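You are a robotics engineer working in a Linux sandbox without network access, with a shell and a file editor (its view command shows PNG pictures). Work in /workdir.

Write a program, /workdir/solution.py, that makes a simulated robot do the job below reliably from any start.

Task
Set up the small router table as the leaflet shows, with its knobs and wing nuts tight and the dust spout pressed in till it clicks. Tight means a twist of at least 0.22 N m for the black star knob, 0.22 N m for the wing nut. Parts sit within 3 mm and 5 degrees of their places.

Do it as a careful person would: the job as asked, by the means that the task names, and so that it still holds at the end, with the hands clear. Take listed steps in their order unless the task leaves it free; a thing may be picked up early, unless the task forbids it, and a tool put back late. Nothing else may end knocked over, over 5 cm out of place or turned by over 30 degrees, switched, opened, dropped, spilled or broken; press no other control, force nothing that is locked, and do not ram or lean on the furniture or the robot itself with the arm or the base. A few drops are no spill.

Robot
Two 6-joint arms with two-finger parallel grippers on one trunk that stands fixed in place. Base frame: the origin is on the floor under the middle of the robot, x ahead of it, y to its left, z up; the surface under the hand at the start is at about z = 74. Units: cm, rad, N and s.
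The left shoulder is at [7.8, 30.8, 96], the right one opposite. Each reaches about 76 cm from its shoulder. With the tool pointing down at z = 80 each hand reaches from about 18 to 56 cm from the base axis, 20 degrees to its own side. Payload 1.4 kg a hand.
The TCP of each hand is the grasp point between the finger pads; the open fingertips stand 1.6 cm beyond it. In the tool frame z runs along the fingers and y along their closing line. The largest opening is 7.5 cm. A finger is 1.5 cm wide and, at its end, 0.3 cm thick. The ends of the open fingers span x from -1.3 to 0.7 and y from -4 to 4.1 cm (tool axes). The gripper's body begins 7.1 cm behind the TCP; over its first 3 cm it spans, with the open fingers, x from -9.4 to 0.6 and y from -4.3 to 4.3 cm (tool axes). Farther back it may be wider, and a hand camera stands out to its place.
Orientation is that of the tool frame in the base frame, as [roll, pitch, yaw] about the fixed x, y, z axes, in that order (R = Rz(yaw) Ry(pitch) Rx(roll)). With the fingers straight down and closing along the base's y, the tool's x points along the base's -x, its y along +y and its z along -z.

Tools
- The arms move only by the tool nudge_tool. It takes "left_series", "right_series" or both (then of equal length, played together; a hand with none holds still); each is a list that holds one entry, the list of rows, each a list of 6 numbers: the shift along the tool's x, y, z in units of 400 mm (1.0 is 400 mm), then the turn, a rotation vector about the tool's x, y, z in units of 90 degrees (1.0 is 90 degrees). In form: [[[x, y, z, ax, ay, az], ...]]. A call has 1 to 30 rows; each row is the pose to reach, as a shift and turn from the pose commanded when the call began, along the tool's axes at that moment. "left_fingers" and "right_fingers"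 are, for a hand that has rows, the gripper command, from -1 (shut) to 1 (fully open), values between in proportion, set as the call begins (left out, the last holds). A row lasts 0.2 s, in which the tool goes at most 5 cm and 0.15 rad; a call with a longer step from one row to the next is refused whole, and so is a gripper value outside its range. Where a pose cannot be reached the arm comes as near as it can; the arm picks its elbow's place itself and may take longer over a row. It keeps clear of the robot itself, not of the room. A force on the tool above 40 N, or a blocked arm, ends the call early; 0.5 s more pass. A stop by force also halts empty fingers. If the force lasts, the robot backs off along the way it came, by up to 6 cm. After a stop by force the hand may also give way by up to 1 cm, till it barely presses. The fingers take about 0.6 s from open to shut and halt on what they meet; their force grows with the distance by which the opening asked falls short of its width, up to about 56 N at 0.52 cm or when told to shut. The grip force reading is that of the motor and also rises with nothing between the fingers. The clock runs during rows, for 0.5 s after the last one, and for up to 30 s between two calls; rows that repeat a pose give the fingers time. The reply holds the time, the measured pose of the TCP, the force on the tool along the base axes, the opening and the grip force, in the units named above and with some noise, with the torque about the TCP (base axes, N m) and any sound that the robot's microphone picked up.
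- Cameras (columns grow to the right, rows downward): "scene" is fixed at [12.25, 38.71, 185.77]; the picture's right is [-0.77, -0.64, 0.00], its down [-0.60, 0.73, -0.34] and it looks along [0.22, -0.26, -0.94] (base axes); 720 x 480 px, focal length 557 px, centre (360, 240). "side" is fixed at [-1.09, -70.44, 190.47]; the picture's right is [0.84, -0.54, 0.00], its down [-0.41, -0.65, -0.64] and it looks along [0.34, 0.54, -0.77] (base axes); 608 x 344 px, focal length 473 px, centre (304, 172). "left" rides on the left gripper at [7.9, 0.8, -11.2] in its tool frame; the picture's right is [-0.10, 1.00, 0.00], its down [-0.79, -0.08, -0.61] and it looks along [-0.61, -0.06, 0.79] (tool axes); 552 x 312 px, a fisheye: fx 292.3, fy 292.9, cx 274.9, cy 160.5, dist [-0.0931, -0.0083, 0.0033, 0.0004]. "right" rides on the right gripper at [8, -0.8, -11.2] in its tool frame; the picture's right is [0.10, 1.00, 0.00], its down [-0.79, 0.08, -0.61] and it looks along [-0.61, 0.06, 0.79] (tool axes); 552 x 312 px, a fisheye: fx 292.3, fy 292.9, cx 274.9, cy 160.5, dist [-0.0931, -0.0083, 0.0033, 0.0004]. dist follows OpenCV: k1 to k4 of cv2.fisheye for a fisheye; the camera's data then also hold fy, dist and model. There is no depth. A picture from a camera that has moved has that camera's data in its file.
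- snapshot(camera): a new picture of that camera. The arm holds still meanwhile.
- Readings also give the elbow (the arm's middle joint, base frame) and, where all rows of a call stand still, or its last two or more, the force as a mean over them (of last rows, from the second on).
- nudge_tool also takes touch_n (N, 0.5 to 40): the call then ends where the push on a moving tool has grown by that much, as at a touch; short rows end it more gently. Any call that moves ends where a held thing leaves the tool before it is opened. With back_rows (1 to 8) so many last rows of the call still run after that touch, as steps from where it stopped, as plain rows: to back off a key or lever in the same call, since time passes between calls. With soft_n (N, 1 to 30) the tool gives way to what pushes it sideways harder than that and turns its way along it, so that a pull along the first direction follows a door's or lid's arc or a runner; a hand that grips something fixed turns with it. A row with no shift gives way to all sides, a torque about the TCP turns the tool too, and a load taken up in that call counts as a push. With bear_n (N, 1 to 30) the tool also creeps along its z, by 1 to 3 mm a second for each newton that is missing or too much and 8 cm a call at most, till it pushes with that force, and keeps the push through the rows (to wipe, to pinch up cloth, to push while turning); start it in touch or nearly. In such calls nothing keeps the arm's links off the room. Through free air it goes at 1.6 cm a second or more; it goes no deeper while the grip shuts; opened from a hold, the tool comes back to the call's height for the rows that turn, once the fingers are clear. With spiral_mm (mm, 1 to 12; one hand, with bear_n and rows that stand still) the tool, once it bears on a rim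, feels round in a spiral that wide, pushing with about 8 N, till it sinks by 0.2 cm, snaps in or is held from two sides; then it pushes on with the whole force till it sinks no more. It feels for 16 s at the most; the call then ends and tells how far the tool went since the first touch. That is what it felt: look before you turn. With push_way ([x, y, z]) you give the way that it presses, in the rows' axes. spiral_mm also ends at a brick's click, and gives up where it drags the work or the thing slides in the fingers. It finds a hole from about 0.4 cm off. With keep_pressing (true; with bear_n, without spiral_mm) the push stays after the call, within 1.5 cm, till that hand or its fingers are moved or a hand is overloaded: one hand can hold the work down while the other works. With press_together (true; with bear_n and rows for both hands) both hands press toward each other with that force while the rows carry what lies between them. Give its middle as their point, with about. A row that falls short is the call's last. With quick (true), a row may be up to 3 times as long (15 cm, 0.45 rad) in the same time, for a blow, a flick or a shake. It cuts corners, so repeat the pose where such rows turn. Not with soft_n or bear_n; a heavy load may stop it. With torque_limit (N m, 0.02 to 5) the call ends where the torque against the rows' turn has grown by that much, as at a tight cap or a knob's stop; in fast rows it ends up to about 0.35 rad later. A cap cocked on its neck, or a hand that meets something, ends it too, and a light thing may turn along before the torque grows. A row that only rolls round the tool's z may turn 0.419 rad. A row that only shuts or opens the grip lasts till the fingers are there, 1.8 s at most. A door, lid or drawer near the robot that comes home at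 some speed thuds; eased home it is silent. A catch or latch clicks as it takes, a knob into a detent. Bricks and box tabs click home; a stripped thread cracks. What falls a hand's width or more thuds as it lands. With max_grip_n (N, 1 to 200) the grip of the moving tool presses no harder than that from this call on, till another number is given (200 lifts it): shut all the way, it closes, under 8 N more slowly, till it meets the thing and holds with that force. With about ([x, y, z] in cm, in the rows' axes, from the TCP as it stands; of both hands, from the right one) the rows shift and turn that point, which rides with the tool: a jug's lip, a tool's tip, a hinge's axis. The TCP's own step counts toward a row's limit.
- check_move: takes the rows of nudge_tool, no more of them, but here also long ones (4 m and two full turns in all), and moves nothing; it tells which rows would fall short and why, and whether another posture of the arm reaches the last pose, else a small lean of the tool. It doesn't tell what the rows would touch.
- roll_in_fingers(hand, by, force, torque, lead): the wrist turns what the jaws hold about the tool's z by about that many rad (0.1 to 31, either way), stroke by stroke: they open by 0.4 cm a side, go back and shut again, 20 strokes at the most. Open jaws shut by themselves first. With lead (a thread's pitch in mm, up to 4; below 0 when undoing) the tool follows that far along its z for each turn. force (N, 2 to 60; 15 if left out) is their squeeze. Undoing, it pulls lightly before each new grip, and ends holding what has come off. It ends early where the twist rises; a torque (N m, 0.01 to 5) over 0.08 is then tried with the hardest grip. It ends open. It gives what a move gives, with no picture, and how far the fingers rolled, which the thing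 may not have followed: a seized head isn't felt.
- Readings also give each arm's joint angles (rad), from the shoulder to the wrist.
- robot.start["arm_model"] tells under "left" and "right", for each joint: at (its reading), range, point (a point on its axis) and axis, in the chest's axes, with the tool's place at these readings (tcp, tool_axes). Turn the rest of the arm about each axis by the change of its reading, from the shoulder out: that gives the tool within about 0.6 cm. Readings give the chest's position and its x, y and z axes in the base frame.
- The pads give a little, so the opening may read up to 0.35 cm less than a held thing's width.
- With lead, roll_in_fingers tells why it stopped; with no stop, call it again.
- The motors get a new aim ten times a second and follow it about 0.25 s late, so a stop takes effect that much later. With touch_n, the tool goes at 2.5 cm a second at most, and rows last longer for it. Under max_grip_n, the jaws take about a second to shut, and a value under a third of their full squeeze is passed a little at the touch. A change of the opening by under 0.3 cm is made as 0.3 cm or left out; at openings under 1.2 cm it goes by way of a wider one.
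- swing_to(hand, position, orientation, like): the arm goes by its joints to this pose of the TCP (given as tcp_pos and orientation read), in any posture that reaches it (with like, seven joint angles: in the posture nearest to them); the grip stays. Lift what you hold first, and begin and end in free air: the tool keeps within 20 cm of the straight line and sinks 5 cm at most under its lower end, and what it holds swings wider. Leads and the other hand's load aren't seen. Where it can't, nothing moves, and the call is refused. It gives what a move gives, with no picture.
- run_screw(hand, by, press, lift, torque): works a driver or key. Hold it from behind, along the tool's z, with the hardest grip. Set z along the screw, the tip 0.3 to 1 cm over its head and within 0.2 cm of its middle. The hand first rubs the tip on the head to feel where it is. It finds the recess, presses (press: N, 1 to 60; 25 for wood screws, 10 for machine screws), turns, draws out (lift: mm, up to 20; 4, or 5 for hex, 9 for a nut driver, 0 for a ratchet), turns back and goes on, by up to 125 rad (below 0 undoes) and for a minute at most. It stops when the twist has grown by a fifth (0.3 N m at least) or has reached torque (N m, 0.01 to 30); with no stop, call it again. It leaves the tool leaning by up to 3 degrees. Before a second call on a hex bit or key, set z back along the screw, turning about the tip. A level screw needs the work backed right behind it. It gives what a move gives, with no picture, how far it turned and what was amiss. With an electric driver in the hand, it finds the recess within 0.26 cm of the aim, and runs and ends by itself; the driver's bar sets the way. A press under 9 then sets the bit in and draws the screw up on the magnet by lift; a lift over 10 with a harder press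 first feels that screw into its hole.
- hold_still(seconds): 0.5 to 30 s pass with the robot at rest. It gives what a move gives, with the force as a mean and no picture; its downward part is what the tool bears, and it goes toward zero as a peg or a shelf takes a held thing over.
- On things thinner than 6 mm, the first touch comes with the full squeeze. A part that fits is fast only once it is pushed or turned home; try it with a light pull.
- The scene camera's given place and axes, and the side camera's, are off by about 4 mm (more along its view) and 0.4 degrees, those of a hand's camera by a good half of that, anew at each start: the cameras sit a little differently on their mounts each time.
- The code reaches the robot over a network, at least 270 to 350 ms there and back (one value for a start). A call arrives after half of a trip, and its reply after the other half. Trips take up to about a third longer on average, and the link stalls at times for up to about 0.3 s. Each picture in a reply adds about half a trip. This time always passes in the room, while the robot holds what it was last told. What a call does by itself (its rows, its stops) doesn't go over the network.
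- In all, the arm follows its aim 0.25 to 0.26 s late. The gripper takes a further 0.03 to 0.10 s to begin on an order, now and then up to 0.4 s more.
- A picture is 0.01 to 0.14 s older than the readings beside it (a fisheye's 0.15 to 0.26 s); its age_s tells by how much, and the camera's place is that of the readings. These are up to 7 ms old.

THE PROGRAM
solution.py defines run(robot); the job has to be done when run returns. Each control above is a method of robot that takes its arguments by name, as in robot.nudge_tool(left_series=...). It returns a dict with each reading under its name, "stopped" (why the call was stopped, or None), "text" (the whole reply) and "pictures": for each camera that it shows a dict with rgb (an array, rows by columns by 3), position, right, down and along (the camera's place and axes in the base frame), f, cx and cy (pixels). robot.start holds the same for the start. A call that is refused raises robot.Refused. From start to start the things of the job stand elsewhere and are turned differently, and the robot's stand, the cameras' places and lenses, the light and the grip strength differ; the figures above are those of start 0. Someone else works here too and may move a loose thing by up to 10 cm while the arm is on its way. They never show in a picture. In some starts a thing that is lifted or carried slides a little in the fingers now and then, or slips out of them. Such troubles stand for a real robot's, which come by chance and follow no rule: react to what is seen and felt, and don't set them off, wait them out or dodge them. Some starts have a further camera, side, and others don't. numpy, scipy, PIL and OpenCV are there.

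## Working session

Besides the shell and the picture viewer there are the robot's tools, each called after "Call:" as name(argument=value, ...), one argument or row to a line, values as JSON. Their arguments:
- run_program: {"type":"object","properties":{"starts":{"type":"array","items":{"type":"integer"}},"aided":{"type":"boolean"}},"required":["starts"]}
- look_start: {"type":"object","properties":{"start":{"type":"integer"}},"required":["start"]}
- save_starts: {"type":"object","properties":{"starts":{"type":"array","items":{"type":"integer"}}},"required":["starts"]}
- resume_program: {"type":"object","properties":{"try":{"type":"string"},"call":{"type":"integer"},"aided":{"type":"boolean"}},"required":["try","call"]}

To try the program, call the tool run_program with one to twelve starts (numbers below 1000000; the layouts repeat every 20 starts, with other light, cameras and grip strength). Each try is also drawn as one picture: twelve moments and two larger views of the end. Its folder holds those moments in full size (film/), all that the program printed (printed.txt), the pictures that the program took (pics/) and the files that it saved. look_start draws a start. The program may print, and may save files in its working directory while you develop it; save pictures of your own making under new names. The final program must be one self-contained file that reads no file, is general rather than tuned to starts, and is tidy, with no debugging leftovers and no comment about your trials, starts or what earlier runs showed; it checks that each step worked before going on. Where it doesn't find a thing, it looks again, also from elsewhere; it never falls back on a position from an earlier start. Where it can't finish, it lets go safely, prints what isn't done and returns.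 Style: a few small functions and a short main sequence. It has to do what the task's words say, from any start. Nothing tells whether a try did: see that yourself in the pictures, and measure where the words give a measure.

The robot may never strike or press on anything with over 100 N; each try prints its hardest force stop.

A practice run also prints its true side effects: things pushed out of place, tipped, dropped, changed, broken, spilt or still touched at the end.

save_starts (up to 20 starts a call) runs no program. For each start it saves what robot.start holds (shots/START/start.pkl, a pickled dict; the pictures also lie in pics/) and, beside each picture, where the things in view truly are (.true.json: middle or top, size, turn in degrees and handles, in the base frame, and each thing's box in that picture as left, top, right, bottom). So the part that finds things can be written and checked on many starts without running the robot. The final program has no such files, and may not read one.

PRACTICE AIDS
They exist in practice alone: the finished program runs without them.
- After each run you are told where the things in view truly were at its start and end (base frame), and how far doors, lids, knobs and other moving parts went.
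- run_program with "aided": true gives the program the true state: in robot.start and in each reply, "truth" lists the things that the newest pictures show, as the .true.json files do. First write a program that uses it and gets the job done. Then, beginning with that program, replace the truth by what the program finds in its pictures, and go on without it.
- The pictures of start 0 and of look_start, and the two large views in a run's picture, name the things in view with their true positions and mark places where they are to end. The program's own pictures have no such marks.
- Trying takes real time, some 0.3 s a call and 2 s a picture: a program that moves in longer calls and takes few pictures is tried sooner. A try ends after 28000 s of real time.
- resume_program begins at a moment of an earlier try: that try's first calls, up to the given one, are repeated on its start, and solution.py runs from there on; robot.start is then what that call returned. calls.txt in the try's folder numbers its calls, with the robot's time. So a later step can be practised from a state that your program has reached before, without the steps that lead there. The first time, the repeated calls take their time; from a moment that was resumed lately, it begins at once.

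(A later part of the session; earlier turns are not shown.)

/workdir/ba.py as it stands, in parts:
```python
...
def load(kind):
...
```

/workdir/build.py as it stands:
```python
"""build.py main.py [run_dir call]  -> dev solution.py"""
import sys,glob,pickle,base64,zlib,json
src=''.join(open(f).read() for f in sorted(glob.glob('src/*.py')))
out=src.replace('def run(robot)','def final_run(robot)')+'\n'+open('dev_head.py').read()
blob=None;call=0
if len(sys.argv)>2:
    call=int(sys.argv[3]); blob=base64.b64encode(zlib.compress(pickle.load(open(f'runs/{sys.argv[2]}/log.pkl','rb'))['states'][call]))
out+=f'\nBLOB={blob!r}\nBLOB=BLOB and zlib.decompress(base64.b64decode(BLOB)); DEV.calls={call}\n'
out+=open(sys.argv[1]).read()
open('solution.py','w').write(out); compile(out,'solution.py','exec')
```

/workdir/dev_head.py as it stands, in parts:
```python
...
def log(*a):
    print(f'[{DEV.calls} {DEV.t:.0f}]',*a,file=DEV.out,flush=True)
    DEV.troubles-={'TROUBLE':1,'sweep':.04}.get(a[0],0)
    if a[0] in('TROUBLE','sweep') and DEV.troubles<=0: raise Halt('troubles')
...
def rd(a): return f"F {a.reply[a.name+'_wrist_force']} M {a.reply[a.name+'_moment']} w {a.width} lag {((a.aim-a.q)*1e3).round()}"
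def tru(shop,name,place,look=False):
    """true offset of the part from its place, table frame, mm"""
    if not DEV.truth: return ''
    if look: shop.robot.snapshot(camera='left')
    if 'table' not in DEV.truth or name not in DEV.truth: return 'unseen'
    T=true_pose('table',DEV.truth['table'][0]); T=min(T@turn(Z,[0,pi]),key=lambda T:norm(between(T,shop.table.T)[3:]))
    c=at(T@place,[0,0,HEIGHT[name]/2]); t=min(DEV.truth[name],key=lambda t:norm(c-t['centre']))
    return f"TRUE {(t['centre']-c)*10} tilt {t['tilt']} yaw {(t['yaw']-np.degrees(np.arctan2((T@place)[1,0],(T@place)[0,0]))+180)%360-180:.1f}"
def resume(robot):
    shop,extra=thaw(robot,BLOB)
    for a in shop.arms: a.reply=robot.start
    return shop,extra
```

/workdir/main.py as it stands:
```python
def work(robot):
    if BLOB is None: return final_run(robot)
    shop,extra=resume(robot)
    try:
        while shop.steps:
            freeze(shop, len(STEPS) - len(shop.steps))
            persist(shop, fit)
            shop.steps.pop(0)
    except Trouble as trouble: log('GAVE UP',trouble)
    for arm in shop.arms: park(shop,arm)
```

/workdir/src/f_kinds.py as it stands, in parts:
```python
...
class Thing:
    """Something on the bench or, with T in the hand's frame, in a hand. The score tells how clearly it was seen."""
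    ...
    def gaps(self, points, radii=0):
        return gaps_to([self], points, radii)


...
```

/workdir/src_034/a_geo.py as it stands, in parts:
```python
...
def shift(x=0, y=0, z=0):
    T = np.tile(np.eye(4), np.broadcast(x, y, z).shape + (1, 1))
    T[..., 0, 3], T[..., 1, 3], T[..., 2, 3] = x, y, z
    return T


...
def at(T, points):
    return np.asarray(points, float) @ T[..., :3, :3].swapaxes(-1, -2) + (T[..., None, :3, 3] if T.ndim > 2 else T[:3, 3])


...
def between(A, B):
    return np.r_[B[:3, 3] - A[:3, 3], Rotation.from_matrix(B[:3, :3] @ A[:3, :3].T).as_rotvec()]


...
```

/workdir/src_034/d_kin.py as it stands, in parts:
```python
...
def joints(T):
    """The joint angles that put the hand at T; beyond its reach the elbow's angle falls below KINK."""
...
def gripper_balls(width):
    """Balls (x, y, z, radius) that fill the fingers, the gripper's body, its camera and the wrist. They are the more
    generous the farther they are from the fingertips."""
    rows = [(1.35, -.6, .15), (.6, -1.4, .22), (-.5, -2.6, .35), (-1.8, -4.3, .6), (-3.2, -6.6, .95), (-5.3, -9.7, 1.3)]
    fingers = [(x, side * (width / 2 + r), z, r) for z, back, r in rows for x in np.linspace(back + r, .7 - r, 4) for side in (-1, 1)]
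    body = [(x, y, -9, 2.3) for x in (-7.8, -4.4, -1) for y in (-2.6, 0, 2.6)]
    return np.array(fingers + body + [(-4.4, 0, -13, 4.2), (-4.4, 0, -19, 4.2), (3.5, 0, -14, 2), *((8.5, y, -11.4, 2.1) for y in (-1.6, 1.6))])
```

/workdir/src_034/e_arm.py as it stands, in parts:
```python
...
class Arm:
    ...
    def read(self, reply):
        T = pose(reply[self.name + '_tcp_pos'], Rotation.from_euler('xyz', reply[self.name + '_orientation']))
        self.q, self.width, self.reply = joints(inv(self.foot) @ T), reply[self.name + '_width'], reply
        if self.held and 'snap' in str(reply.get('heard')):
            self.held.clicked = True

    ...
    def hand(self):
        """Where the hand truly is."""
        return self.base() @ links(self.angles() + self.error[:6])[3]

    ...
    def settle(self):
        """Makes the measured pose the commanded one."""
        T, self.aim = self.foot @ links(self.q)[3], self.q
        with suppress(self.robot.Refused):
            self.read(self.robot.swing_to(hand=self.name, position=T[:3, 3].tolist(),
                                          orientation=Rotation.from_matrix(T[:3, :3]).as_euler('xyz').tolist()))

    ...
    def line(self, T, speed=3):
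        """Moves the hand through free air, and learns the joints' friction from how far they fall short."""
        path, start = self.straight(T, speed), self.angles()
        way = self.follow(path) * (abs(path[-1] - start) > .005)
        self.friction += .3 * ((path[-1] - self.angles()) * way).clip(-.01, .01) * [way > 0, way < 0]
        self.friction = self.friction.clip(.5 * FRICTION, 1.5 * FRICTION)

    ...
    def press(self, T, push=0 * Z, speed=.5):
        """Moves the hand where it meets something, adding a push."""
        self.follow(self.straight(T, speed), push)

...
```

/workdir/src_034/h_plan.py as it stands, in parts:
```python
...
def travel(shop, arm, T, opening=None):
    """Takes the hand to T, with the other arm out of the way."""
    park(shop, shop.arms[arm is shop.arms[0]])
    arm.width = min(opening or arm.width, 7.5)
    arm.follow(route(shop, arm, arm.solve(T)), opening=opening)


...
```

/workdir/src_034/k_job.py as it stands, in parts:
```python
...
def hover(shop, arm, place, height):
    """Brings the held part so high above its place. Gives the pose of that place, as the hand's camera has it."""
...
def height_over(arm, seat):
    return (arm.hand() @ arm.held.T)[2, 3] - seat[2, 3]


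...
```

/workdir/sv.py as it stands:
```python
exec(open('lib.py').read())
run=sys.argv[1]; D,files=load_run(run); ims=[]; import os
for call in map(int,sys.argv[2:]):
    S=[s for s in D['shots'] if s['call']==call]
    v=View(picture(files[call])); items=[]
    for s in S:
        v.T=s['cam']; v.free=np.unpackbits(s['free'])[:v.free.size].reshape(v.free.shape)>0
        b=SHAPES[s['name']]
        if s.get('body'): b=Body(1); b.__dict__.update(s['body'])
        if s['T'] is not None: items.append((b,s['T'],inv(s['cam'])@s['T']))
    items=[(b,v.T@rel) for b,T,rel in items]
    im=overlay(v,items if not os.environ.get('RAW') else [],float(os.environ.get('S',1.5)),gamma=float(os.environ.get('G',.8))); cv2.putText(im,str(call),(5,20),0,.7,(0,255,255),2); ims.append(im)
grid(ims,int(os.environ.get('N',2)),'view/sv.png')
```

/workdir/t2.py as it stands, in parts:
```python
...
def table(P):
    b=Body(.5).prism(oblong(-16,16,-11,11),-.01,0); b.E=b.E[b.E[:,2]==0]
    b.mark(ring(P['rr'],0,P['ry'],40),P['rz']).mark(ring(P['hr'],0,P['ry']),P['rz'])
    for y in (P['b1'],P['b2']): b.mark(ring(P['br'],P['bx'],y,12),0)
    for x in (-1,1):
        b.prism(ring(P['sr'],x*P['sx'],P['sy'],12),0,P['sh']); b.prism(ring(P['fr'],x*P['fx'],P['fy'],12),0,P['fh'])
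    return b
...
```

```bash
cd /workdir; cat > /tmp/t.py <<'E'
exec(open('lib.py').read())
import re
foot,out=pickle.load(open('runs/036_start42/probe.pkl','rb'))
B=gripper_balls(7.5); trunk=Thing('trunk',np.eye(4))
for y,z,roll,Ts,txt in out:
    m=re.search(r'\(row (\d+): ([^;]*); short by ([\d.]+) cm and ([\d.]+)',txt)
    if not m: print(y,z,roll,'ok'); continue
    k=int(m[1])-1; T=Ts[k]; q=joints(inv(foot)@T); P=at(T,B[:,:3])
    print(y,z,roll,'x',T[0,3].round(1),m[2][-12:],m[3],m[4],'gap',trunk.gaps(P,B[:,3]).min().round(1),'minx',(P[:,0]-B[:,3]).min().round(1),'q',q, 'rows',txt.split('(')[0].count(','))
E
python3 /tmp/t.py
```

```text
-8 75.5 -1.57 x 18.4 robot's body 1.0 0.0 gap -2.2 minx 7.9 q [-1.14  0.76  1.73  0.66  0.   -1.54] rows 9
-8 75.5 0 x 22.0 robot's body 0.5 0.0 gap -2.2 minx 15.1 q [-1.17  0.95  1.36  0.84  0.    0.  ] rows 14
-8 75.5 1.57 x 27.0 robot's body 0.4 0.0 gap -1.5 minx 16.0 q [-1.17  0.86  1.53  0.76  0.    1.57] rows 21
-8 80 -1.57 x 18.4 robot's body 0.9 0.0 gap -1.8 minx 7.9 q [-1.14  0.66  1.69  0.8   0.   -1.54] rows 9
-8 80 0 x 22.0 robot's body 0.5 0.0 gap -1.2 minx 15.1 q [-1.17  0.87  1.31  0.96  0.    0.  ] rows 14
-8 80 1.57 x 27.0 robot's body 0.3 0.0 gap -1.5 minx 16.0 q [-1.17  0.77  1.48  0.88  0.    1.57] rows 21
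-8 85 -1.57 x 18.4 robot's body 0.3 0.0 gap -1.3 minx 7.9 q [-1.14  0.58  1.61  0.96  0.   -1.54] rows 9
-8 85 0 x 19.9 robot's body 0.9 0.0 gap -1.8 minx 13.0 q [-1.22  0.77  1.28  1.09 -0.   -0.04] rows 11
-8 85 1.57 x 19.9 robot's body 0.6 0.0 gap -1.7 minx 8.9 q [-1.33  0.61  1.54  0.98 -0.    1.41] rows 11
-8 92 -1.57 ok
-8 92 0 x 32.0 he shoulder) 2.9 0.14 gap 4.0 minx 25.1 q [-0.99  1.18  0.18  1.78  0.    0.18] rows 3
-8 92 1.57 ok
2 75.5 -1.57 x 19.1 robot's body 0.9 0.0 gap -2.2 minx 8.9 q [-0.99  0.51  2.18  0.45  0.   -1.51] rows 10
2 75.5 0 x 21.3 robot's body 0.9 0.0 gap -2.2 minx 13.6 q [-1.07  0.65  1.92  0.57 -0.   -0.02] rows 13
2 75.5 1.57 x 27.0 robot's body 0.6 0.0 gap -1.6 minx 15.9 q [-1.05  0.61  2.    0.53 -0.    1.57] rows 21
2 80 -1.57 x 19.1 robot's body 0.9 0.0 gap -1.6 minx 8.9 q [-0.99  0.38  2.14  0.62  0.   -1.51] rows 10
2 80 0 x 21.3 robot's body 0.9 0.0 gap -1.6 minx 13.6 q [-1.07  0.55  1.88  0.72 -0.   -0.02] rows 13
2 80 1.57 x 27.0 robot's body 0.6 0.0 gap -1.6 minx 15.9 q [-1.05  0.5   1.96  0.68 -0.    1.57] rows 21
2 85 -1.57 x 18.4 robot's body 0.8 0.0 gap -1.8 minx 8.2 q [-1.01  0.25  2.08  0.81  0.   -1.53] rows 9
2 85 0 x 19.9 robot's body 0.7 0.0 gap -1.7 minx 12.2 q [-1.1   0.43  1.83  0.88 -0.   -0.05] rows 11
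2 85 1.57 x 20.6 robot's body 0.4 0.0 gap -1.3 minx 9.5 q [-1.23  0.31  2.01  0.83 -0.    1.39] rows 12
2 92 -1.57 ok
2 92 0 ok
2 92 1.57 ok
10 75.5 -1.57 x 19.9 robot's body 0.9 0.0 gap -2.2 minx 10.1 q [-0.78  0.35  2.47  0.32  0.   -1.46] rows 11
10 75.5 0 x 21.3 robot's body 0.4 0.0 gap -2.2 minx 12.6 q [-0.92  0.48  2.25  0.42 -0.   -0.02] rows 13
10 75.5 1.57 x 27.0 robot's body 0.6 0.0 gap -1.5 minx 16.0 q [-0.91  0.46  2.28  0.4  -0.    1.55] rows 21
10 80 -1.57 x 19.9 robot's body 0.8 0.0 gap -1.6 minx 10.1 q [-0.78  0.18  2.42  0.54  0.   -1.46] rows 11
10 80 0 x 21.3 robot's body 0.4 0.0 gap -1.1 minx 12.6 q [-0.92  0.34  2.2   0.6  -0.   -0.02] rows 13
10 80 1.57 x 27.0 robot's body 0.5 0.0 gap -1.5 minx 16.0 q [-0.91  0.32  2.24  0.59 -0.    1.55] rows 21
10 85 -1.57 x 19.1 robot's body 0.6 0.0 gap -1.5 minx 9.4 q [-0.81  0.02  2.35  0.77  0.   -1.48] rows 10
10 85 0 x 19.9 robot's body 0.5 0.0 gap -1.4 minx 11.2 q [-0.95  0.19  2.15  0.79 -0.   -0.06] rows 11
10 85 1.57 x 20.6 robot's body 0.6 0.0 gap -1.6 minx 9.6 q [-1.12  0.07  2.29  0.77 -0.    1.35] rows 12
10 92 -1.57 ok
10 92 0 ok
10 92 1.57 ok
18 75.5 -1.57 x 21.3 robot's body 0.4 0.0 gap -2.2 minx 12.8 q [-0.44  0.22  2.66  0.25  0.   -1.37] rows 13
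18 75.5 0 x 19.9 robot's body 0.9 0.0 gap -2.2 minx 10.0 q [-0.7   0.3   2.54  0.3  -0.   -0.06] rows 11
18 75.5 1.57 x 26.3 robot's body 0.8 0.0 gap -1.6 minx 15.9 q [-0.72  0.32  2.51  0.31 -0.    1.49] rows 20
18 80 -1.57 x 21.3 robot's body 0.4 0.0 gap -1.2 minx 12.8 q [-0.44  0.02  2.61  0.51  0.   -1.37] rows 13
18 80 0 x 19.9 robot's body 0.8 0.0 gap -1.5 minx 10.0 q [-0.7   0.12  2.49  0.53 -0.   -0.06] rows 11
18 80 1.57 x 26.3 robot's body 0.7 0.0 gap -1.6 minx 15.9 q [-0.72  0.15  2.46  0.53 -0.    1.49] rows 20
18 85 -1.57 x 19.9 robot's body 0.5 0.0 gap -1.5 minx 11.4 q [-0.48 -0.2   2.54  0.8   0.   -1.4 ] rows 11
18 85 0 x 19.1 robot's body 0.5 0.0 gap -1.4 minx 9.3 q [-0.72 -0.05  2.41  0.77 -0.   -0.08] rows 10
18 85 1.57 x 20.6 robot's body 0.9 0.0 gap -1.8 minx 10.2 q [-0.92 -0.15  2.51  0.79 -0.    1.3 ] rows 12
18 92 -1.57 x 12.0 robot's body 0.9 0.0 gap -2.0 minx 3.5 q [-0.78 -0.61  2.48  1.26 -0.   -1.7 ] rows 0
18 92 0 ok
18 92 1.57 ok
26 75.5 -1.57 x 22.0 robot's body 0.7 0.0 gap -1.6 minx 15.9 q [ 0.02  0.15  2.77  0.22  0.   -1.31] rows 14
26 75.5 0 x 19.9 robot's body 0.4 0.0 gap -2.2 minx 9.1 q [-0.27  0.2   2.7   0.24 -0.   -0.03] rows 11
26 75.5 1.57 x 24.1 robot's body 0.6 0.0 gap -1.6 minx 15.9 q [-0.45  0.2   2.7   0.24 -0.    1.36] rows 17
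26 80 -1.57 x 22.0 robot's body 0.7 0.0 gap -1.6 minx 15.9 q [ 0.02 -0.09  2.71  0.52  0.   -1.31] rows 14
26 80 0 x 20.6 robot's body 0.6 0.0 gap -3.1 minx 9.8 q [-0.26  0.01  2.62  0.51 -0.   -0.02] rows 12
26 80 1.57 x 24.1 robot's body 0.6 0.0 gap -1.6 minx 15.9 q [-0.45 -0.01  2.64  0.51 -0.    1.36] rows 17
26 85 -1.57 x 20.6 robot's body 0.3 0.0 gap -1.3 minx 14.5 q [ 0.02 -0.33  2.63  0.84  0.   -1.31] rows 12
26 85 0 x 22.0 robot's body 0.4 0.0 gap -1.8 minx 11.3 q [-0.25 -0.1   2.46  0.78  0.    0.  ] rows 14
26 85 1.57 x 20.6 robot's body 0.8 0.0 gap -1.8 minx 12.3 q [-0.55 -0.32  2.63  0.83 -0.    1.27] rows 12
26 92 -1.57 x 17.7 robot's body 0.5 0.0 gap -1.5 minx 11.7 q [ 0.02 -0.57  2.47  1.25  0.   -1.3 ] rows 8
26 92 0 x 17.7 robot's body 0.9 0.0 gap 2.3 minx 7.0 q [-0.31 -0.39  2.38  1.16 -0.   -0.06] rows 8
26 92 1.57 x 17.0 robot's body 1.0 0.0 gap -1.9 minx 8.8 q [-0.69 -0.57  2.47  1.24 -0.    1.12] rows 7
34 75.5 -1.57 x 24.1 robot's body 0.6 0.0 gap -1.6 minx 15.9 q [ 0.45  0.2   2.7   0.24  0.   -1.36] rows 17
34 75.5 0 x 19.9 robot's body 0.6 0.0 gap -2.2 minx 9.1 q [0.27 0.2  2.7  0.24 0.   0.03] rows 11
34 75.5 1.57 x 22.0 robot's body 0.8 0.0 gap -1.6 minx 15.9 q [-0.02  0.15  2.77  0.22 -0.    1.31] rows 14
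34 80 -1.57 x 24.1 robot's body 0.6 0.0 gap -1.6 minx 15.9 q [ 0.45 -0.01  2.64  0.51  0.   -1.36] rows 17
34 80 0 x 20.6 robot's body 0.6 0.0 gap -3.1 minx 9.8 q [0.26 0.01 2.62 0.51 0.   0.02] rows 12
34 80 1.57 x 22.0 robot's body 0.8 0.0 gap -1.6 minx 15.9 q [-0.02 -0.09  2.71  0.52 -0.    1.31] rows 14
34 85 -1.57 x 20.6 robot's body 0.8 0.0 gap -1.8 minx 12.3 q [ 0.55 -0.32  2.63  0.83  0.   -1.27] rows 12
34 85 0 x 22.0 robot's body 0.3 0.0 gap -1.8 minx 11.3 q [ 0.24 -0.1   2.46  0.78  0.    0.  ] rows 14
34 85 1.57 x 20.6 robot's body 0.3 0.0 gap -1.3 minx 14.5 q [-0.02 -0.33  2.64  0.84 -0.    1.31] rows 12
34 92 -1.57 x 17.7 robot's body 0.5 0.0 gap -1.2 minx 9.5 q [ 0.66 -0.54  2.46  1.23  0.   -1.15] rows 8
34 92 0 x 18.4 robot's body 0.4 0.0 gap 2.3 minx 7.7 q [ 0.29 -0.36  2.36  1.14  0.    0.05] rows 9
34 92 1.57 x 17.0 robot's body 1.0 0.0 gap -2.2 minx 10.9 q [-0.02 -0.61  2.48  1.27 -0.    1.3 ] rows 7
```

```bash
cd /workdir; grep -n "STATE\|plan washer\|haul" runs/034_start43/log.txt | head; grep "peck" runs/034_start43/log.txt | head -32 | cut -c1-200; python3 t62.py $(cd runs; ls -d 034_* 033_* 031_*) 2>&1 | tail -30; cat t62.py
```

```text
70:[35 99] STATE 0
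90:[47 138] STATE held
136:[83 194] STATE 1
137:[83 194] haul [-3.5  -7.68  1.4 ] [-6.   10.39  0.  ] cost 6.7 far [0. 0. 0. 0. 0. 0. 0. 0. 0. 0. 0.] yaw -10.0 edge -1.0 []
145:[88 211] hauled [  6.78 -21.12  -2.49 -95.3  -22.41  -3.61] F [7.1, -9.1, -1.4] M [-0.13, 0.44, 0.13] w 0.53 lag [  43.  -29.   31.  100. -173.   14.]
152:[93 222] haul [11.    7.15  1.3 ] [-0.69  3.94  0.  ] cost 2.2 far [0. 0. 0. 0. 0. 0. 0. 0. 0. 0. 0.] yaw 2.0 edge -0.3 []
160:[98 234] hauled [  8.32 -13.04  -2.35 -36.01 -33.68 -21.41] F [6.0, -10.3, -1.8] M [0.13, -0.07, 0.05] w 0.73 lag [  54.  -41.   29.  103. -106.   38.]
174:[107 260] plan washer [34.77 -6.64] 16 cost 3.3 left first 0.0 to goal 1.8 lean 10.0 10.0
188:[118 291] STATE held
[57 156] peck fence 0 [-2.55  0.2  26.06 -0.38  6.19 -1.75] F [0.7, -0.2, 4.4] M [-0.15, -0.11, -0.06] w 6.01 lag [ -6.  18.  15. -52. -20. -15.] TRUE [-2.43  0.25 27.  ] tilt 0 yaw 0.0 [ 8. 16. 15. 1
[60 160] peck fence 1 [-1.   -0.28 26.24  0.03 -0.8  -0.05] F [-0.4, -0.8, 1.3] M [0.02, -0.04, 0.3] w 6.01 lag [ -5.  21.  13. -44. -17.  16.] TRUE [ 0.57 -0.75 26.  ] tilt 0 yaw 0.0 [ 8. 18. 15. 21.
[63 164] peck fence 2 [-1.47  0.75 26.75  0.46  2.85  0.85] F [0.3, -0.5, 4.4] M [0.41, -0.04, 0.3] w 6.01 lag [ -1.  19.  18. -52.  16.   1.] TRUE [ 0.57 -0.75 26.  ] tilt 0 yaw 0.0 [ 8. 17. 15. 22. 
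[66 168] peck fence 3 [-1.13  1.18 24.38  0.98  1.76  3.41] F [3.3, -0.9, -2.9] M [0.05, 0.05, 0.11] w 6.01 lag [  5. -51.  10. -42.  18.  17.] TRUE [ 0.57 -0.75 25.  ] tilt 0 yaw 0.0 [ 8. 17. 15. 22.
[69 172] peck fence 4 [-4.74  0.75 19.54  3.37 18.99  3.14] F [-0.3, -1.1, -0.1] M [0.1, 0.07, 0.18] w 6.01 lag [  7.  12.   9. -50.  16.  21.] TRUE [ 0.57  0.25 17.  ] tilt 1 yaw 0.0 [ 8. 19. 15. 21.
[127 308] peck washer 0 [-0.06  0.03 16.08 -2.9  -4.04  1.19] F [4.4, -1.0, 5.0] M [-0.01, 0.05, -0.02] w 2.24 lag [ -0.   3.  27. -42.  -1.   1.] TRUE [ 5.35 -1.41 15.  ] tilt 0 yaw 91.0 [ 9. 20. 16.
[130 312] peck washer 1 [  2.    -0.85  14.18  -7.42 -11.65  -0.25] F [5.8, -1.3, -0.3] M [0.05, 0.05, 0.04] w 2.24 lag [ -8. -31.  19. -25.  15.   0.] TRUE [ 6.35 -2.41 15.  ] tilt 0 yaw 91.0 [ 9. 20
[133 316] peck washer 2 [  2.75  -0.41  15.2   -8.83 -14.23   3.29] F [5.2, -2.1, 1.0] M [0.02, 0.07, 0.01] w 2.24 lag [ -2. -30.  20. -26.  -2.   2.] TRUE [ 7.35 -3.41 15.  ] tilt 0 yaw 91.0 [ 9. 20.
[136 321] peck washer 3 [  1.98  -0.89  14.72  -6.82 -13.81  -2.66] F [5.2, -2.5, 1.8] M [0.01, 0.06, -0.05] w 2.24 lag [ -0. -28.  15. -23.  -2. -17.] TRUE [ 5.35 -2.41 15.  ] tilt 0 yaw 91.0 [ 9. 20
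[139 325] peck washer 4 [ 0.7  -0.35 15.12 -4.4  -8.41  1.11] F [5.8, -1.4, 0.8] M [0.08, 0.01, 0.01] w 2.24 lag [ -0. -29.  18. -31.  17.   1.] TRUE [ 6.35 -2.41 15.  ] tilt 0 yaw 91.0 [ 9. 19. 16. 2
[147 335] peck washer 5 [  3.01  -0.85  16.31  -7.75 -18.49  -0.23] F [6.0, -2.6, 2.9] M [0.09, 0.02, -0.04] w 2.24 lag [ -1. -24.  15. -23.  17. -16.] TRUE [ 8.35 -3.41 15.  ] tilt 0 yaw 91.0 [ 9. 18
[150 340] peck washer 6 [  2.27   0.15  14.99  -2.59 -11.65   2.3 ] F [6.4, -2.8, 1.3] M [0.05, 0.07, 0.02] w 2.24 lag [  6. -31.  24. -32.   1.   1.] TRUE [ 5.35 -2.41 15.  ] tilt 0 yaw 91.0 [ 9. 18.
[153 344] peck washer 7 [ 1.11 -1.41 15.06 -3.18 -9.25 -2.81] F [5.1, -1.9, 1.8] M [-0.03, 0.05, -0.02] w 2.24 lag [ -5. -31.  23. -34. -18. -16.] TRUE [ 3.35 -1.41 15.  ] tilt 1 yaw 91.0 [ 9. 18. 14.
[156 348] peck washer 8 [  2.08  -1.14  15.08  -4.82 -12.06  -1.3 ] F [5.3, -2.4, 1.3] M [0.05, 0.05, 0.02] w 2.24 lag [  8. -31.  23. -31.  17.  15.] TRUE [ 4.35 -1.41 15.  ] tilt 0 yaw 91.0 [ 9. 17.
[159 353] peck washer 9 [-1.43  0.39 14.71 -0.66  1.3   0.77] F [4.1, -2.6, 1.0] M [0.07, 0.02, 0.06] w 2.24 lag [  7. -30.  20. -43.  17.  17.] TRUE [ 1.35  0.59 14.  ] tilt 1 yaw 91.0 [ 9. 17. 14. 2
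[167 363] peck washer 10 [-0.04 -0.57 15.16 -2.06 -5.86 -3.92] F [5.4, -1.1, 6.1] M [-0.01, 0.09, -0.03] w 2.24 lag [ -6.   3.  16. -33.  -0. -17.] TRUE [ 5.35 -1.41 15.  ] tilt 1 yaw 91.0 [ 9. 16. 11
[170 367] peck washer 11 [ 0.33  0.51 15.14 -2.28 -5.26  2.06] F [0.7, -0.2, 7.4] M [0.0, 0.09, -0.03] w 2.24 lag [ -1.  37.  18. -34.  -0. -14.] TRUE [ 5.35 -1.41 15.  ] tilt 1 yaw 92.0 [ 9. 17. 11. 
[173 371] peck washer 12 [  1.98  -1.52  13.82  -6.97 -11.2    0.6 ] F [6.7, -1.1, 1.8] M [0.03, 0.06, -0.03] w 2.24 lag [ -7. -31.  17. -24.  15. -13.] TRUE [ 6.35 -3.41 15.  ] tilt 1 yaw 92.0 [ 9. 1
[176 376] peck washer 13 [  2.6   -1.46  14.91  -7.97 -12.82  -2.09] F [6.3, -2.5, 1.5] M [0.02, 0.0, 0.04] w 2.24 lag [ -7. -32.  22. -27.  -2.  14.] TRUE [ 6.35 -4.41 15.  ] tilt 0 yaw 92.0 [ 9. 12.
[179 380] peck washer 14 [ 1.19 -0.8  14.94 -2.85 -7.15 -0.47] F [5.9, -2.2, 1.6] M [0.04, 0.09, 0.01] w 2.24 lag [  0. -34.  26. -35.  -0. -15.] TRUE [ 4.35 -3.41 15.  ] tilt 1 yaw 92.0 [ 9. 12. 11. 
[187 390] peck washer 15 [  1.58  -1.48  15.68  -3.5  -10.6   -0.52] F [5.6, -2.0, 2.2] M [0.0, 0.05, 0.01] w 2.24 lag [  1. -33.  26. -34.   0.   1.] TRUE [ 3.35 -1.41 15.  ] tilt 1 yaw 92.0 [ 9. 13.
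[190 394] peck washer 16 [  2.41  -1.6   15.31  -6.02 -13.07   1.79] F [6.0, -1.4, 2.0] M [0.03, 0.03, -0.05] w 2.24 lag [  1. -33.  25. -29.  17. -12.] TRUE [ 4.35 -0.41 15.  ] tilt 0 yaw 92.0 [ 9. 1
[193 399] peck washer 17 [  3.09  -1.02  16.25  -6.91 -16.73  -0.77] F [2.6, -0.4, 1.6] M [0.07, 0.04, -0.02] w 2.24 lag [ -0.   1.  22. -26.  17.  -0.] TRUE [ 5.35 -0.41 15.  ] tilt 0 yaw 92.0 [ 9. 1
[196 403] peck washer 18 [-0.13 -0.91 15.19 -1.28 -5.02 -4.56] F [3.0, -0.1, 6.7] M [-0.02, 0.04, 0.0] w 2.24 lag [ -5.  31.  22. -37.  -0.  -2.] TRUE [ 3.35  0.59 15.  ] tilt 1 yaw 92.0 [ 9. 12. 13. 
[199 407] peck washer 19 [  2.54  -0.86  16.13  -6.77 -15.09   1.8 ] F [2.8, -0.9, 1.1] M [0.06, 0.03, 0.03] w 2.24 lag [ -0.   2.  20. -27.  17.   2.] TRUE [ 7.35 -0.41 16.  ] tilt 0 yaw 92.0 [ 9. 12
[207 419] peck washer 20 [  2.54  -0.2   16.46  -7.12 -16.91  -0.22] F [4.9, -1.6, 1.1] M [0.05, 0.03, 0.05] w 2.21 lag [ -1. -24.  13. -22.  17.  14.] TRUE [ 4.35 -1.41 19.  ] tilt 2 yaw 92.0 [ 9. 14
[210 424] peck washer 21 [  2.86  -1.06  14.54  -7.67 -14.53   3.03] F [5.8, -1.6, 1.4] M [-0.01, 0.06, -0.04] w 2.21 lag [ -1. -32.  20. -23.  -1. -12.] TRUE [ 3.35 -2.41 18.  ] tilt 2 yaw 92.0 [ 9. 
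[213 428] peck washer 22 [ 1.79 -0.39 11.89 -6.18 -9.72 -0.86] F [6.6, -1.5, 0.6] M [0.01, 0.04, -0.04] w 2.21 lag [ -1. -31.   9. -18.  -2. -17.] TRUE [ 1.35 -2.41 15.  ] tilt 3 yaw 92.0 [ 9. 11. 13.
[216 433] peck washer 23 [  1.62  -0.04  13.93  -6.92 -11.56   0.33] F [6.7, -2.0, 2.5] M [-0.01, 0.03, 0.04] w 2.21 lag [ -1. -26.   7. -19.  -2.  -0.] TRUE [ 2.35 -2.41 15.  ] tilt 3 yaw 93.0 [ 9. 1
[219 437] peck washer 24 [  2.03  -1.26  14.75  -6.72 -14.91  -2.27] F [6.2, -1.9, 1.3] M [0.01, 0.05, 0.01] w 2.21 lag [ -7. -26.  11. -20.  16.  15.] TRUE [ 2.35 -2.41 15.  ] tilt 3 yaw 92.0 [ 9. 11
import glob,re,sys,numpy as np,collections,pickle
np.set_printoptions(precision=1,suppress=True,linewidth=170)
res=collections.defaultdict(list)
for f in sorted(sum((glob.glob(f'runs/{r}_*/log.txt') for r in sys.argv[1:]),[])):
    D=pickle.load(open(f[:-3]+'pkl','rb')); q={r['call']:r['q'] for r in D['rec']}
    cur=None
    for l in open(f):
        m=re.match(r'\[(\d+) (\d+)\] peck (\w+) (\d+) \[(.*?)\] F \[(.*?)\]',l)
        if m:
            if m[4]=='0': cur=[f.split('/')[1],int(m[1]),q.get(int(m[1])-1,q.get(int(m[1]),np.zeros(6)))[2],[]]; res[m[3]].append(cur)
            cur[3].append((np.array(m[5].split(),float)[:3],float(m[6].split(',')[2])))
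for k,v in res.items():
    n=np.array([len(c[3]) for c in v]); q2=np.array([c[2] for c in v])
    print(k,len(v),'hist',np.bincount(np.minimum(n,10))[1:],' mean n by q2 <.9,<1.1,more:',[(int(s.sum()),n[s].mean().round(1)) for s in (q2<.9,(q2>=.9)&(q2<1.1),q2>=1.1) if s.any()])
    for c in v:
        if len(c[3])>4: print('   ',c[0],c[1],round(c[2],2),len(c[3]),'mean off',np.mean([p[0] for p in c[3]],0),'last',c[3][-1][0],'Fz',np.mean([p[1] for p in c[3]]).round(1))
```

```bash
cd /workdir; sed -n 174,212p runs/034_start43/log.txt | cut -c1-190; S=1.7 N=2 python3 sv.py 034_start43 122 124; python3 t62.py 034 033 031 2>&1 | cut -c1-170
```

```text
[107 260] plan washer [34.77 -6.64] 16 cost 3.3 left first 0.0 to goal 1.8 lean 10.0 10.0
[107 260] route right [ 10.65 -56.95 101.99] len 103.0 gap [3.14 4.  ] 3.2
[109 273]    follow right 36 miss [-1.26  0.35 -0.25  4.43  6.21  2.02]
[109 273] route left [35.19 -3.88 79.93] len 112.0 gap [4.   3.19] 3.5
[111 283]    follow left 39 miss [ -4.11  -4.11  -0.42 -19.11  23.61  -2.6 ]
[112 283] part washer share 0.96 moved [ 2.55 -0.33  0.45 -0.16 -0.14  0.09] truth [-5.75 -6.72  1.09] tilt 0.4/0 yaw 0.3/91.0
[112 283] learn left 0.1 [ 0.    0.    1.09 -4.63 -4.3  -0.  ]
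[113 285]    follow left 3 miss [ 0.01 -0.47 -0.38 -3.95  2.79 -1.01]
[114 285] part washer share 0.89 moved [ 0.52  1.02  0.06 -0.11 -0.    0.03] truth [-5.26 -5.54  0.94] tilt 0.1/0 yaw 0.3/91.0
[114 285] learn left 0.1 [ 0.    0.    0.94 -1.93 -0.01 -0.  ]
[115 287]    follow left 5 miss [ 1.51 -2.55  1.32 -7.91 -8.43  0.69]
[116 289] grip washer 2.24 F [-2.6, 1.8, 0.8] M [0.02, 0.06, -0.02] w 2.24 lag [  6.  29. -18. -14. -19.   2.]
[117 291]    follow left 4 miss [ 0.81 -0.29  1.17 -3.24  0.24 -1.9 ]
[118 291] held washer share 0.89 moved [-0.38  0.72 -0.06  0.03 -0.85 -0.01] truth [-4.89 -5.88 -0.09] tilt 1.0/0 yaw 0.4/91.0 w 2.24
[118 291] STATE held
[118 291] route left [49.57 14.25 87.99] len 49.0 gap [2.94 1.23] 2.4
[119 298]    follow left 18 miss [-0.68  2.93 -4.94  4.66  9.95  2.12]
[120 299]    follow left 2 miss [ 0.06 -1.03  0.22 -2.48 -0.54  1.41]
[121 299] table left share 0.9 sd [0.43 0.3  0.63 4.7  3.3  3.41]
[121 299] learn left 2.9 [ 1.82 -2.59 -0.57  0.19  0.14 -2.03]
[121 299] held washer share 0.85 moved [-0.58  0.02  0.87  0.02 -1.09 -0.  ] truth [-5.65 -5.15  0.46] tilt 1.2/1 yaw 27.2/118.0 w 2.24
[122 302]    follow left 5 miss [-0.06  0.88 -0.01 -0.08 -1.06  3.95]
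[123 302] table left share 0.93 sd [0.43 0.3  0.63 4.72 3.27 3.39]
[123 302] learn left 2.1 [ 2.37 -0.83  0.75  0.92 -1.94  1.04]
[123 302] held washer share 0.76 moved [ 0.81  0.06 -0.9   0.    1.17 -0.  ] truth [-3.91 -5.3   1.97] tilt 1.1/2 yaw 27.3/118.0 w 2.24
[124 304]    follow left 3 miss [-1.87  0.89 -1.7   2.79 11.52  0.42]
[125 305]    follow left 2 miss [ 0.45  0.13  1.11 -1.54 -1.8   1.32]
[126 308]    follow left 6 miss [-0.12  0.08  7.09 -2.9  -4.04  1.19]
[127 308] peck washer 0 [-0.06  0.03 16.08 -2.9  -4.04  1.19] F [4.4, -1.0, 5.0] M [-0.01, 0.05, -0.02] w 2.24 lag [ -0.   3.  27. -42.  -1.   1.] TRUE [ 5.35 -1.41 15.  ] tilt 0 yaw 91.0 [ 
[128 310]    follow left 2 miss [ 1.77  0.18 -1.61 -0.02 -2.91  1.69]
[129 312]    follow left 6 miss [  1.79  -0.72   5.2   -7.42 -11.65  -0.25]
[130 312] peck washer 1 [  2.    -0.85  14.18  -7.42 -11.65  -0.25] F [5.8, -1.3, -0.3] M [0.05, 0.05, 0.04] w 2.24 lag [ -8. -31.  19. -25.  15.   0.] TRUE [ 6.35 -2.41 15.  ] tilt 0 yaw 91
[131 314]    follow left 3 miss [-0.17  0.11 -0.67  1.64  1.82 -0.96]
[132 316]    follow left 6 miss [  2.51  -0.26   6.23  -8.83 -14.23   3.29]
[133 316] peck washer 2 [  2.75  -0.41  15.2   -8.83 -14.23   3.29] F [5.2, -2.1, 1.0] M [0.02, 0.07, 0.01] w 2.24 lag [ -2. -30.  20. -26.  -2.   2.] TRUE [ 7.35 -3.41 15.  ] tilt 0 yaw 91.
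[134 318]    follow left 3 miss [ 2.16 -0.61 -0.54 -0.7  -5.84 -3.21]
[135 321]    follow left 7 miss [  1.75  -0.78   5.74  -6.82 -13.81  -2.66]
[136 321] peck washer 3 [  1.98  -0.89  14.72  -6.82 -13.81  -2.66] F [5.2, -2.5, 1.8] M [0.01, 0.06, -0.05] w 2.24 lag [ -0. -28.  15. -23.  -2. -17.] TRUE [ 5.35 -2.41 15.  ] tilt 0 yaw 91
[137 323]    follow left 3 miss [ 0.11  0.76 -0.8   3.53  1.21  1.98]
fence 32 hist [19  7  2  1  1  1  0  0  0  1]  mean n by q2 <.9,<1.1,more: [(1, np.float64(1.0)), (6, np.float64(2.3)), (25, np.float64(2.6))]
    033_start31 57 1.53 6 mean off [-0.9 -0.8 25.4] last [-0.   0.6 17.4] Fz 4.5
    034_start43 57 1.06 5 mean off [-2.2  0.5 24.6] last [-4.7  0.8 19.5] Fz 1.4
    034_start46 68 1.15 25 mean off [ 2.4 -0.7 26.6] last [ 0.8  0.4 19.5] Fz 4.8
washer 53 hist [22 12  7  5  0  3  2  1  0  1]  mean n by q2 <.9,<1.1,more: [(6, np.float64(5.3)), (20, np.float64(2.8)), (27, np.float64(2.3))]
    031_start22 259 1.96 6 mean off [ 1.   0.2 13.6] last [-0.2 -2.8  7.4] Fz 6.0
    031_start32 84 1.08 7 mean off [ 0.1 -0.  13.8] last [ 0.6 -0.8  9. ] Fz 7.7
    031_start36 137 1.17 6 mean off [-0.3 -0.4 14. ] last [-1.6  1.1  6.9] Fz 6.4
    031_start38 114 1.24 6 mean off [ 0.3  0.1 14.2] last [-0.   0.5  9.3] Fz 7.0
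    031_start39 207 1.05 8 mean off [ 1.1 -0.4 14.1] last [ 0.4 -1.2  7.9] Fz 6.2
    034_start42 296 1.9 7 mean off [ 1.6 -0.9 14.3] last [ 0.8 -1.4  9.7] Fz 6.4
    034_start43 127 0.84 25 mean off [ 1.6 -0.7 15. ] last [ 2.  -1.3 14.8] Fz 2.2
knob 43 hist [42  0  0  0  1]  mean n by q2 <.9,<1.1,more: [(2, np.float64(1.0)), (14, np.float64(1.3)), (27, np.float64(1.0))]
    034_start45 328 1.09 5 mean off [0.8 1.3 7.5] last [1.5 1.4 7. ] Fz 6.9
spout 22 hist [20  2]  mean n by q2 <.9,<1.1,more: [(22, np.float64(1.1))]
riser 24 hist [19  0  2  2  1]  mean n by q2 <.9,<1.1,more: [(24, np.float64(1.6))]
    031_start32 428 2.09 5 mean off [ 0.3  0.3 29. ] last [ 1.3 -0.9 24.5] Fz 6.8
featherboard 25 hist [10  3  2  1  0  2  3  1  0  3]  mean n by q2 <.9,<1.1,more: [(25, np.float64(4.6))]
    031_start24 484 1.91 7 mean off [-0.5  0.1 16.9] last [ 0.1  0.2 11.5] Fz 7.3
    031_start35 520 2.13 12 mean off [-0.6  0.3 17.5] last [ 0.6  1.5 12.2] Fz 8.9
    031_start36 493 1.98 6 mean off [-1.   0.4 17.1] last [ 0.4  1.4 12.4] Fz 8.0
    031_start39 647 1.96 6 mean off [-0.4 -0.2 17. ] last [ 0.6 -1.1 11.9] Fz 7.2
    033_start21 85 2.09 25 mean off [-0.1 -0.1 18. ] last [ 0.3 -0.8 18. ] Fz 8.4
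    033_start32 89 2.02 8 mean off [-0.5  0.1 17. ] last [ 0.6  0.1 10.3] Fz 8.2
    034_start41 476 2.09 10 mean off [-1.1  0.3 17.3] last [-0.5 -0.4 11.2] Fz 8.7
    034_start46 639 1.18 7 mean off [-0.2 -0.9 16.7] last [-1.  -0.2 11.1] Fz 6.8
    034_start50 478 1.94 7 mean off [-1.8  0.6 16.8] last [-0.5  0.7  9.7] Fz 8.2
nut 47 hist [29  6  3  2  0  0  0  1  0  6]  mean n by q2 <.9,<1.1,more: [(1, np.float64(2.0)), (46, np.float64(4.3))]
    031_start21 724 2.05 25 mean off [-4.8  2.2  4.4] last [-15.9   6.7   4.3] Fz 11.4
    031_start21 955 2.06 25 mean off [2.9 0.1 3.6] last [-2.3  0.4  4.9] Fz 7.4
    031_start21 1223 1.96 18 mean off [ 2.3 -2.1  5.7] last [ 1.5 -4.   4.7] Fz 9.1
    031_start36 749 1.95 25 mean off [-6.5  1.8  5.5] last [-16.8   4.5   5. ] Fz 11.6
    031_start36 981 1.95 25 mean off [-4.   0.7  5.4] last [-6.5 -0.1  5.1] Fz 10.4
    031_start36 1229 2.15 8 mean off [ 3.2 -0.3  6.7] last [ 4.6 -1.7  5. ] Fz 10.6
    031_start38 582 1.95 17 mean off [-0.2 -0.2  4.3] last [ 0.1 -0.1  5.3] Fz 8.4
guard 13 hist [9 2 1 1]  mean n by q2 <.9,<1.1,more: [(13, np.float64(1.5))]
block 14 hist [12  1  0  0  1]  mean n by q2 <.9,<1.1,more: [(2, np.float64(3.0)), (12, np.float64(1.1))]
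    034_start46 1163 0.54 5 mean off [ 3.1 -1.3 16.3] last [ 0.9  0.1 12. ] Fz 3.1Traceback (most recent call last):
  File "/workdir/sv.py", line 5, in <module>
    v=View(picture(files[call])); items=[]
                   ~~~~~^^^^^^
KeyError: 122
```

View /workdir/view/sv.png

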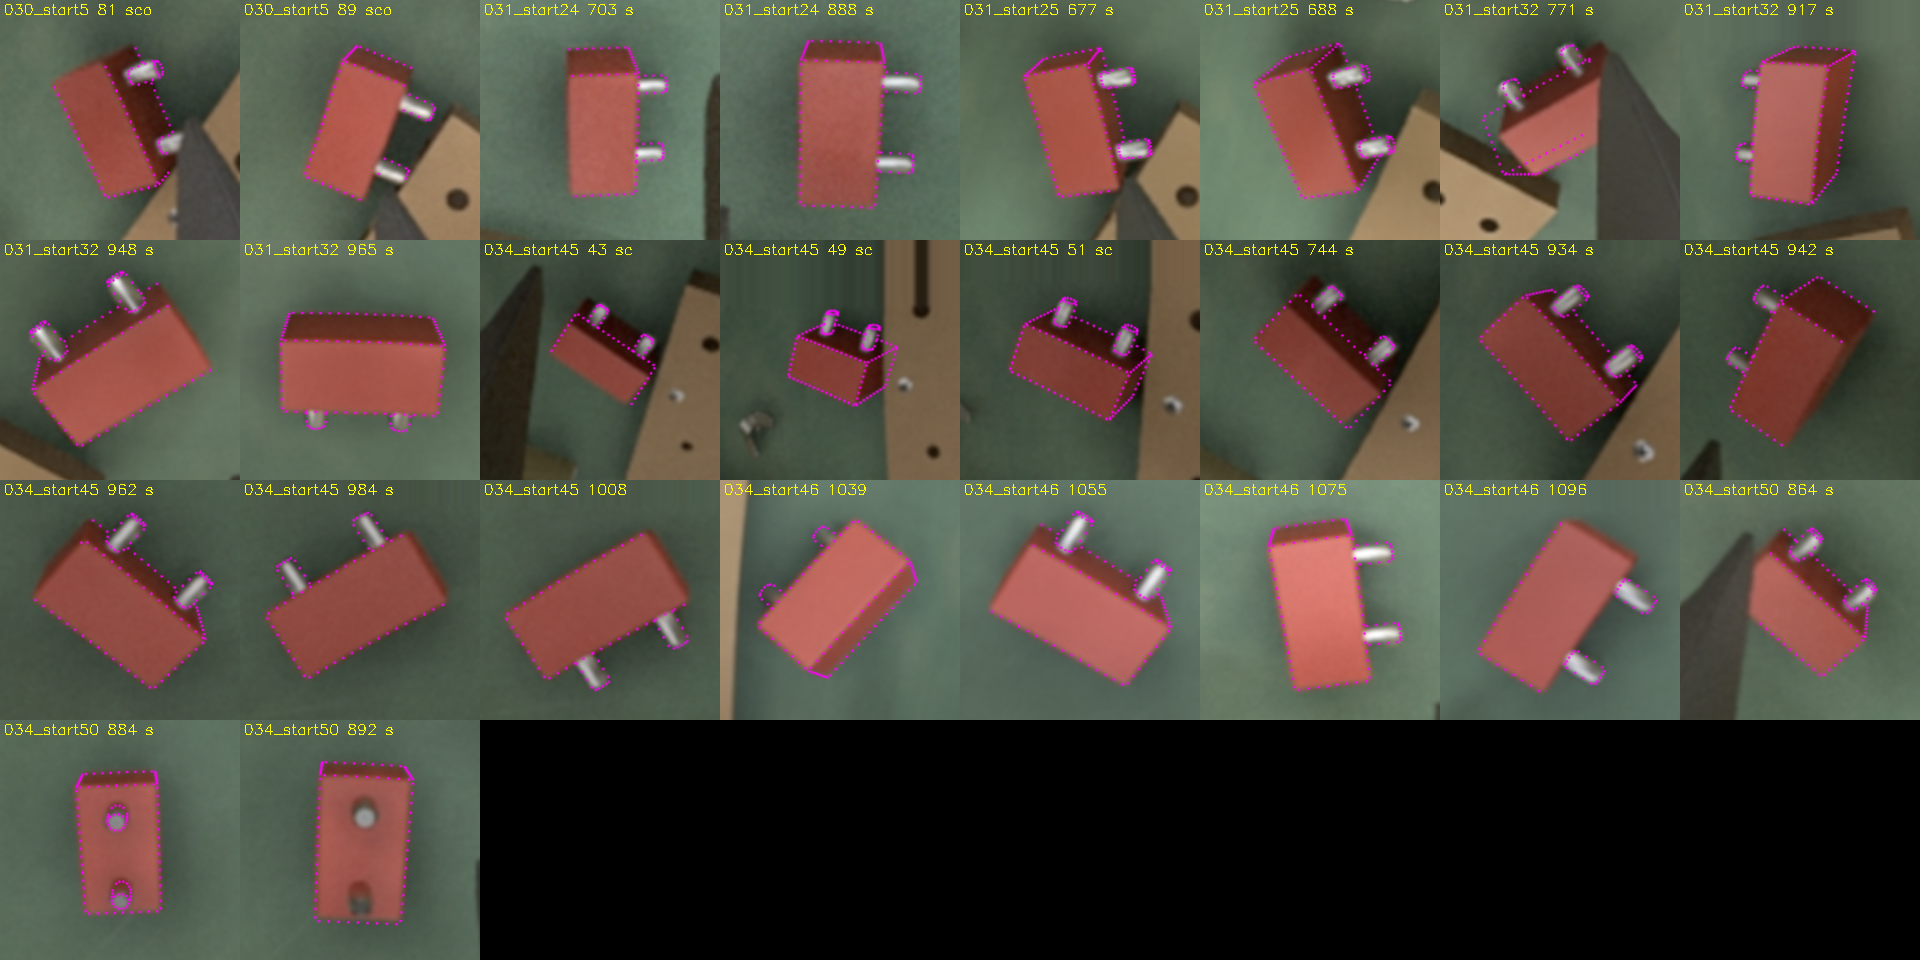

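```bash
cd /workdir; cat > e9.py <<'E'
def work(robot):
    shop,extra=resume(robot); place=extra[1]; arm=shop.arms[0]; part=arm.held; top=part.kind.travel
    travel(shop, arm, shift(z=top + 1.3) @ shop.table.T @ place @ inv(part.T))
    for n,aside in enumerate([(0,0),(-.3,0),(.2,0),(0,.3),(0,-.3),(-.2,.2)]):
        arm.line(shift(z=top + .6) @ shop.table.T @ place @ inv(part.T), 1)
        middle = hover(shop, arm, place, top + .5)
        seat = shift(*aside) @ middle
        arm.line(shift(z=top + .2) @ seat @ inv(part.T), 1)
        arm.press(shift(z=top - .6) @ seat @ inv(part.T), speed=.3)
        log('peck', aside, between(middle, arm.hand() @ part.T) * [10, 10, 10, 1e3, 1e3, 1e3], rd(arm), tru(shop, part.name, place, True))
        if height_over(arm, seat) > top - .35:
            r=robot.nudge_tool(left_series=[[[0]*6]*2],bear_n=6,spiral_mm=6,push_way=(-arm.hand()[2,:3]).tolist())
            arm.read(r); log('SPIRAL',{k:v for k,v in r.items() if k not in('text','truth','pictures') and not k.startswith(('left_','right_','chest'))})
            log('after', between(middle, arm.hand() @ part.T) * [10, 10, 10, 1e3, 1e3, 1e3], rd(arm), tru(shop, part.name, place, True))
            arm.settle()
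            log('settled', between(middle, arm.hand() @ part.T) * [10, 10, 10, 1e3, 1e3, 1e3], rd(arm), tru(shop, part.name, place, True))
        arm.line(shift(z=top+.6-height_over(arm,seat))@arm.hand(),1)
E
python3 build.py e9.py 034_start43 118
```

```text
(no output)
```

Call:
resume_program(
  try="034_start43",
  call=118,
  aided=true,
)

```text
start 43: the program ran to its end; ended at 490 s after 79 calls; force stops 0; side effects: rt washer1 is still touched; picture: runs/037_start43/film.png
truly, at the start (base frame, cm): small router table middle [48.6, 16.2, 79.6], turned -87.0 degrees; router fence middle [48.8, 40.9, 76.4], turned 2.0 degrees; orange bit guard middle [48.4, -14.7, 75.3], turned 61.0 degrees; red stop block middle [60.9, -26.9, 75.8], turned 64.0 degrees; wooden riser middle [38.2, 69.0, 74.6], turned 130.0 degrees; yellow featherboard middle [57.3, 54.0, 74.6], turned -85.0 degrees; thick white washer middle [40.6, -16.1, 74.4], turned -98.0 degrees; thick white washer middle [35.6, -6.0, 74.4], turned 91.0 degrees; black dust spout middle [39.8, 50.4, 75.9], turned -20.0 degrees; black star knob middle [45.0, -6.4, 75.3], turned -84.0 degrees; wing nut middle [32.8, -0.5, 74.7], turned 109.0 degrees; black star knob middle [45.8, -26.5, 75.3], turned -122.0 degrees; wing nut middle [37.3, -26.1, 74.7], turned -76.0 degrees
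truly, at the end (base frame, cm): small router table middle [42.8, 24.9, 79.6], turned -93.0 degrees; router fence middle [48.2, 24.6, 84.6], turned -93.0 degrees; orange bit guard middle [48.4, -14.7, 75.3], turned 61.0 degrees; red stop block middle [60.9, -26.9, 75.8], turned 64.0 degrees; wooden riser middle [38.2, 69.0, 74.6], turned 130.0 degrees; yellow featherboard middle [57.3, 54.0, 74.6], turned -85.0 degrees; thick white washer middle [40.6, -16.1, 74.4], turned -98.0 degrees; thick white washer middle [49.5, 13.4, 85.9], turned 120.0 degrees; black dust spout middle [39.8, 50.4, 75.9], turned -20.0 degrees; black star knob middle [45.0, -6.4, 75.3], turned -84.0 degrees; wing nut middle [32.8, -0.5, 74.7], turned 109.0 degrees; black star knob middle [45.8, -26.5, 75.3], turned -122.0 degrees; wing nut middle [37.3, -26.1, 74.7], turned -76.0 degrees; router table leaflet middle [74.3, 17.0, 96.3], turned -90.0 degrees
```

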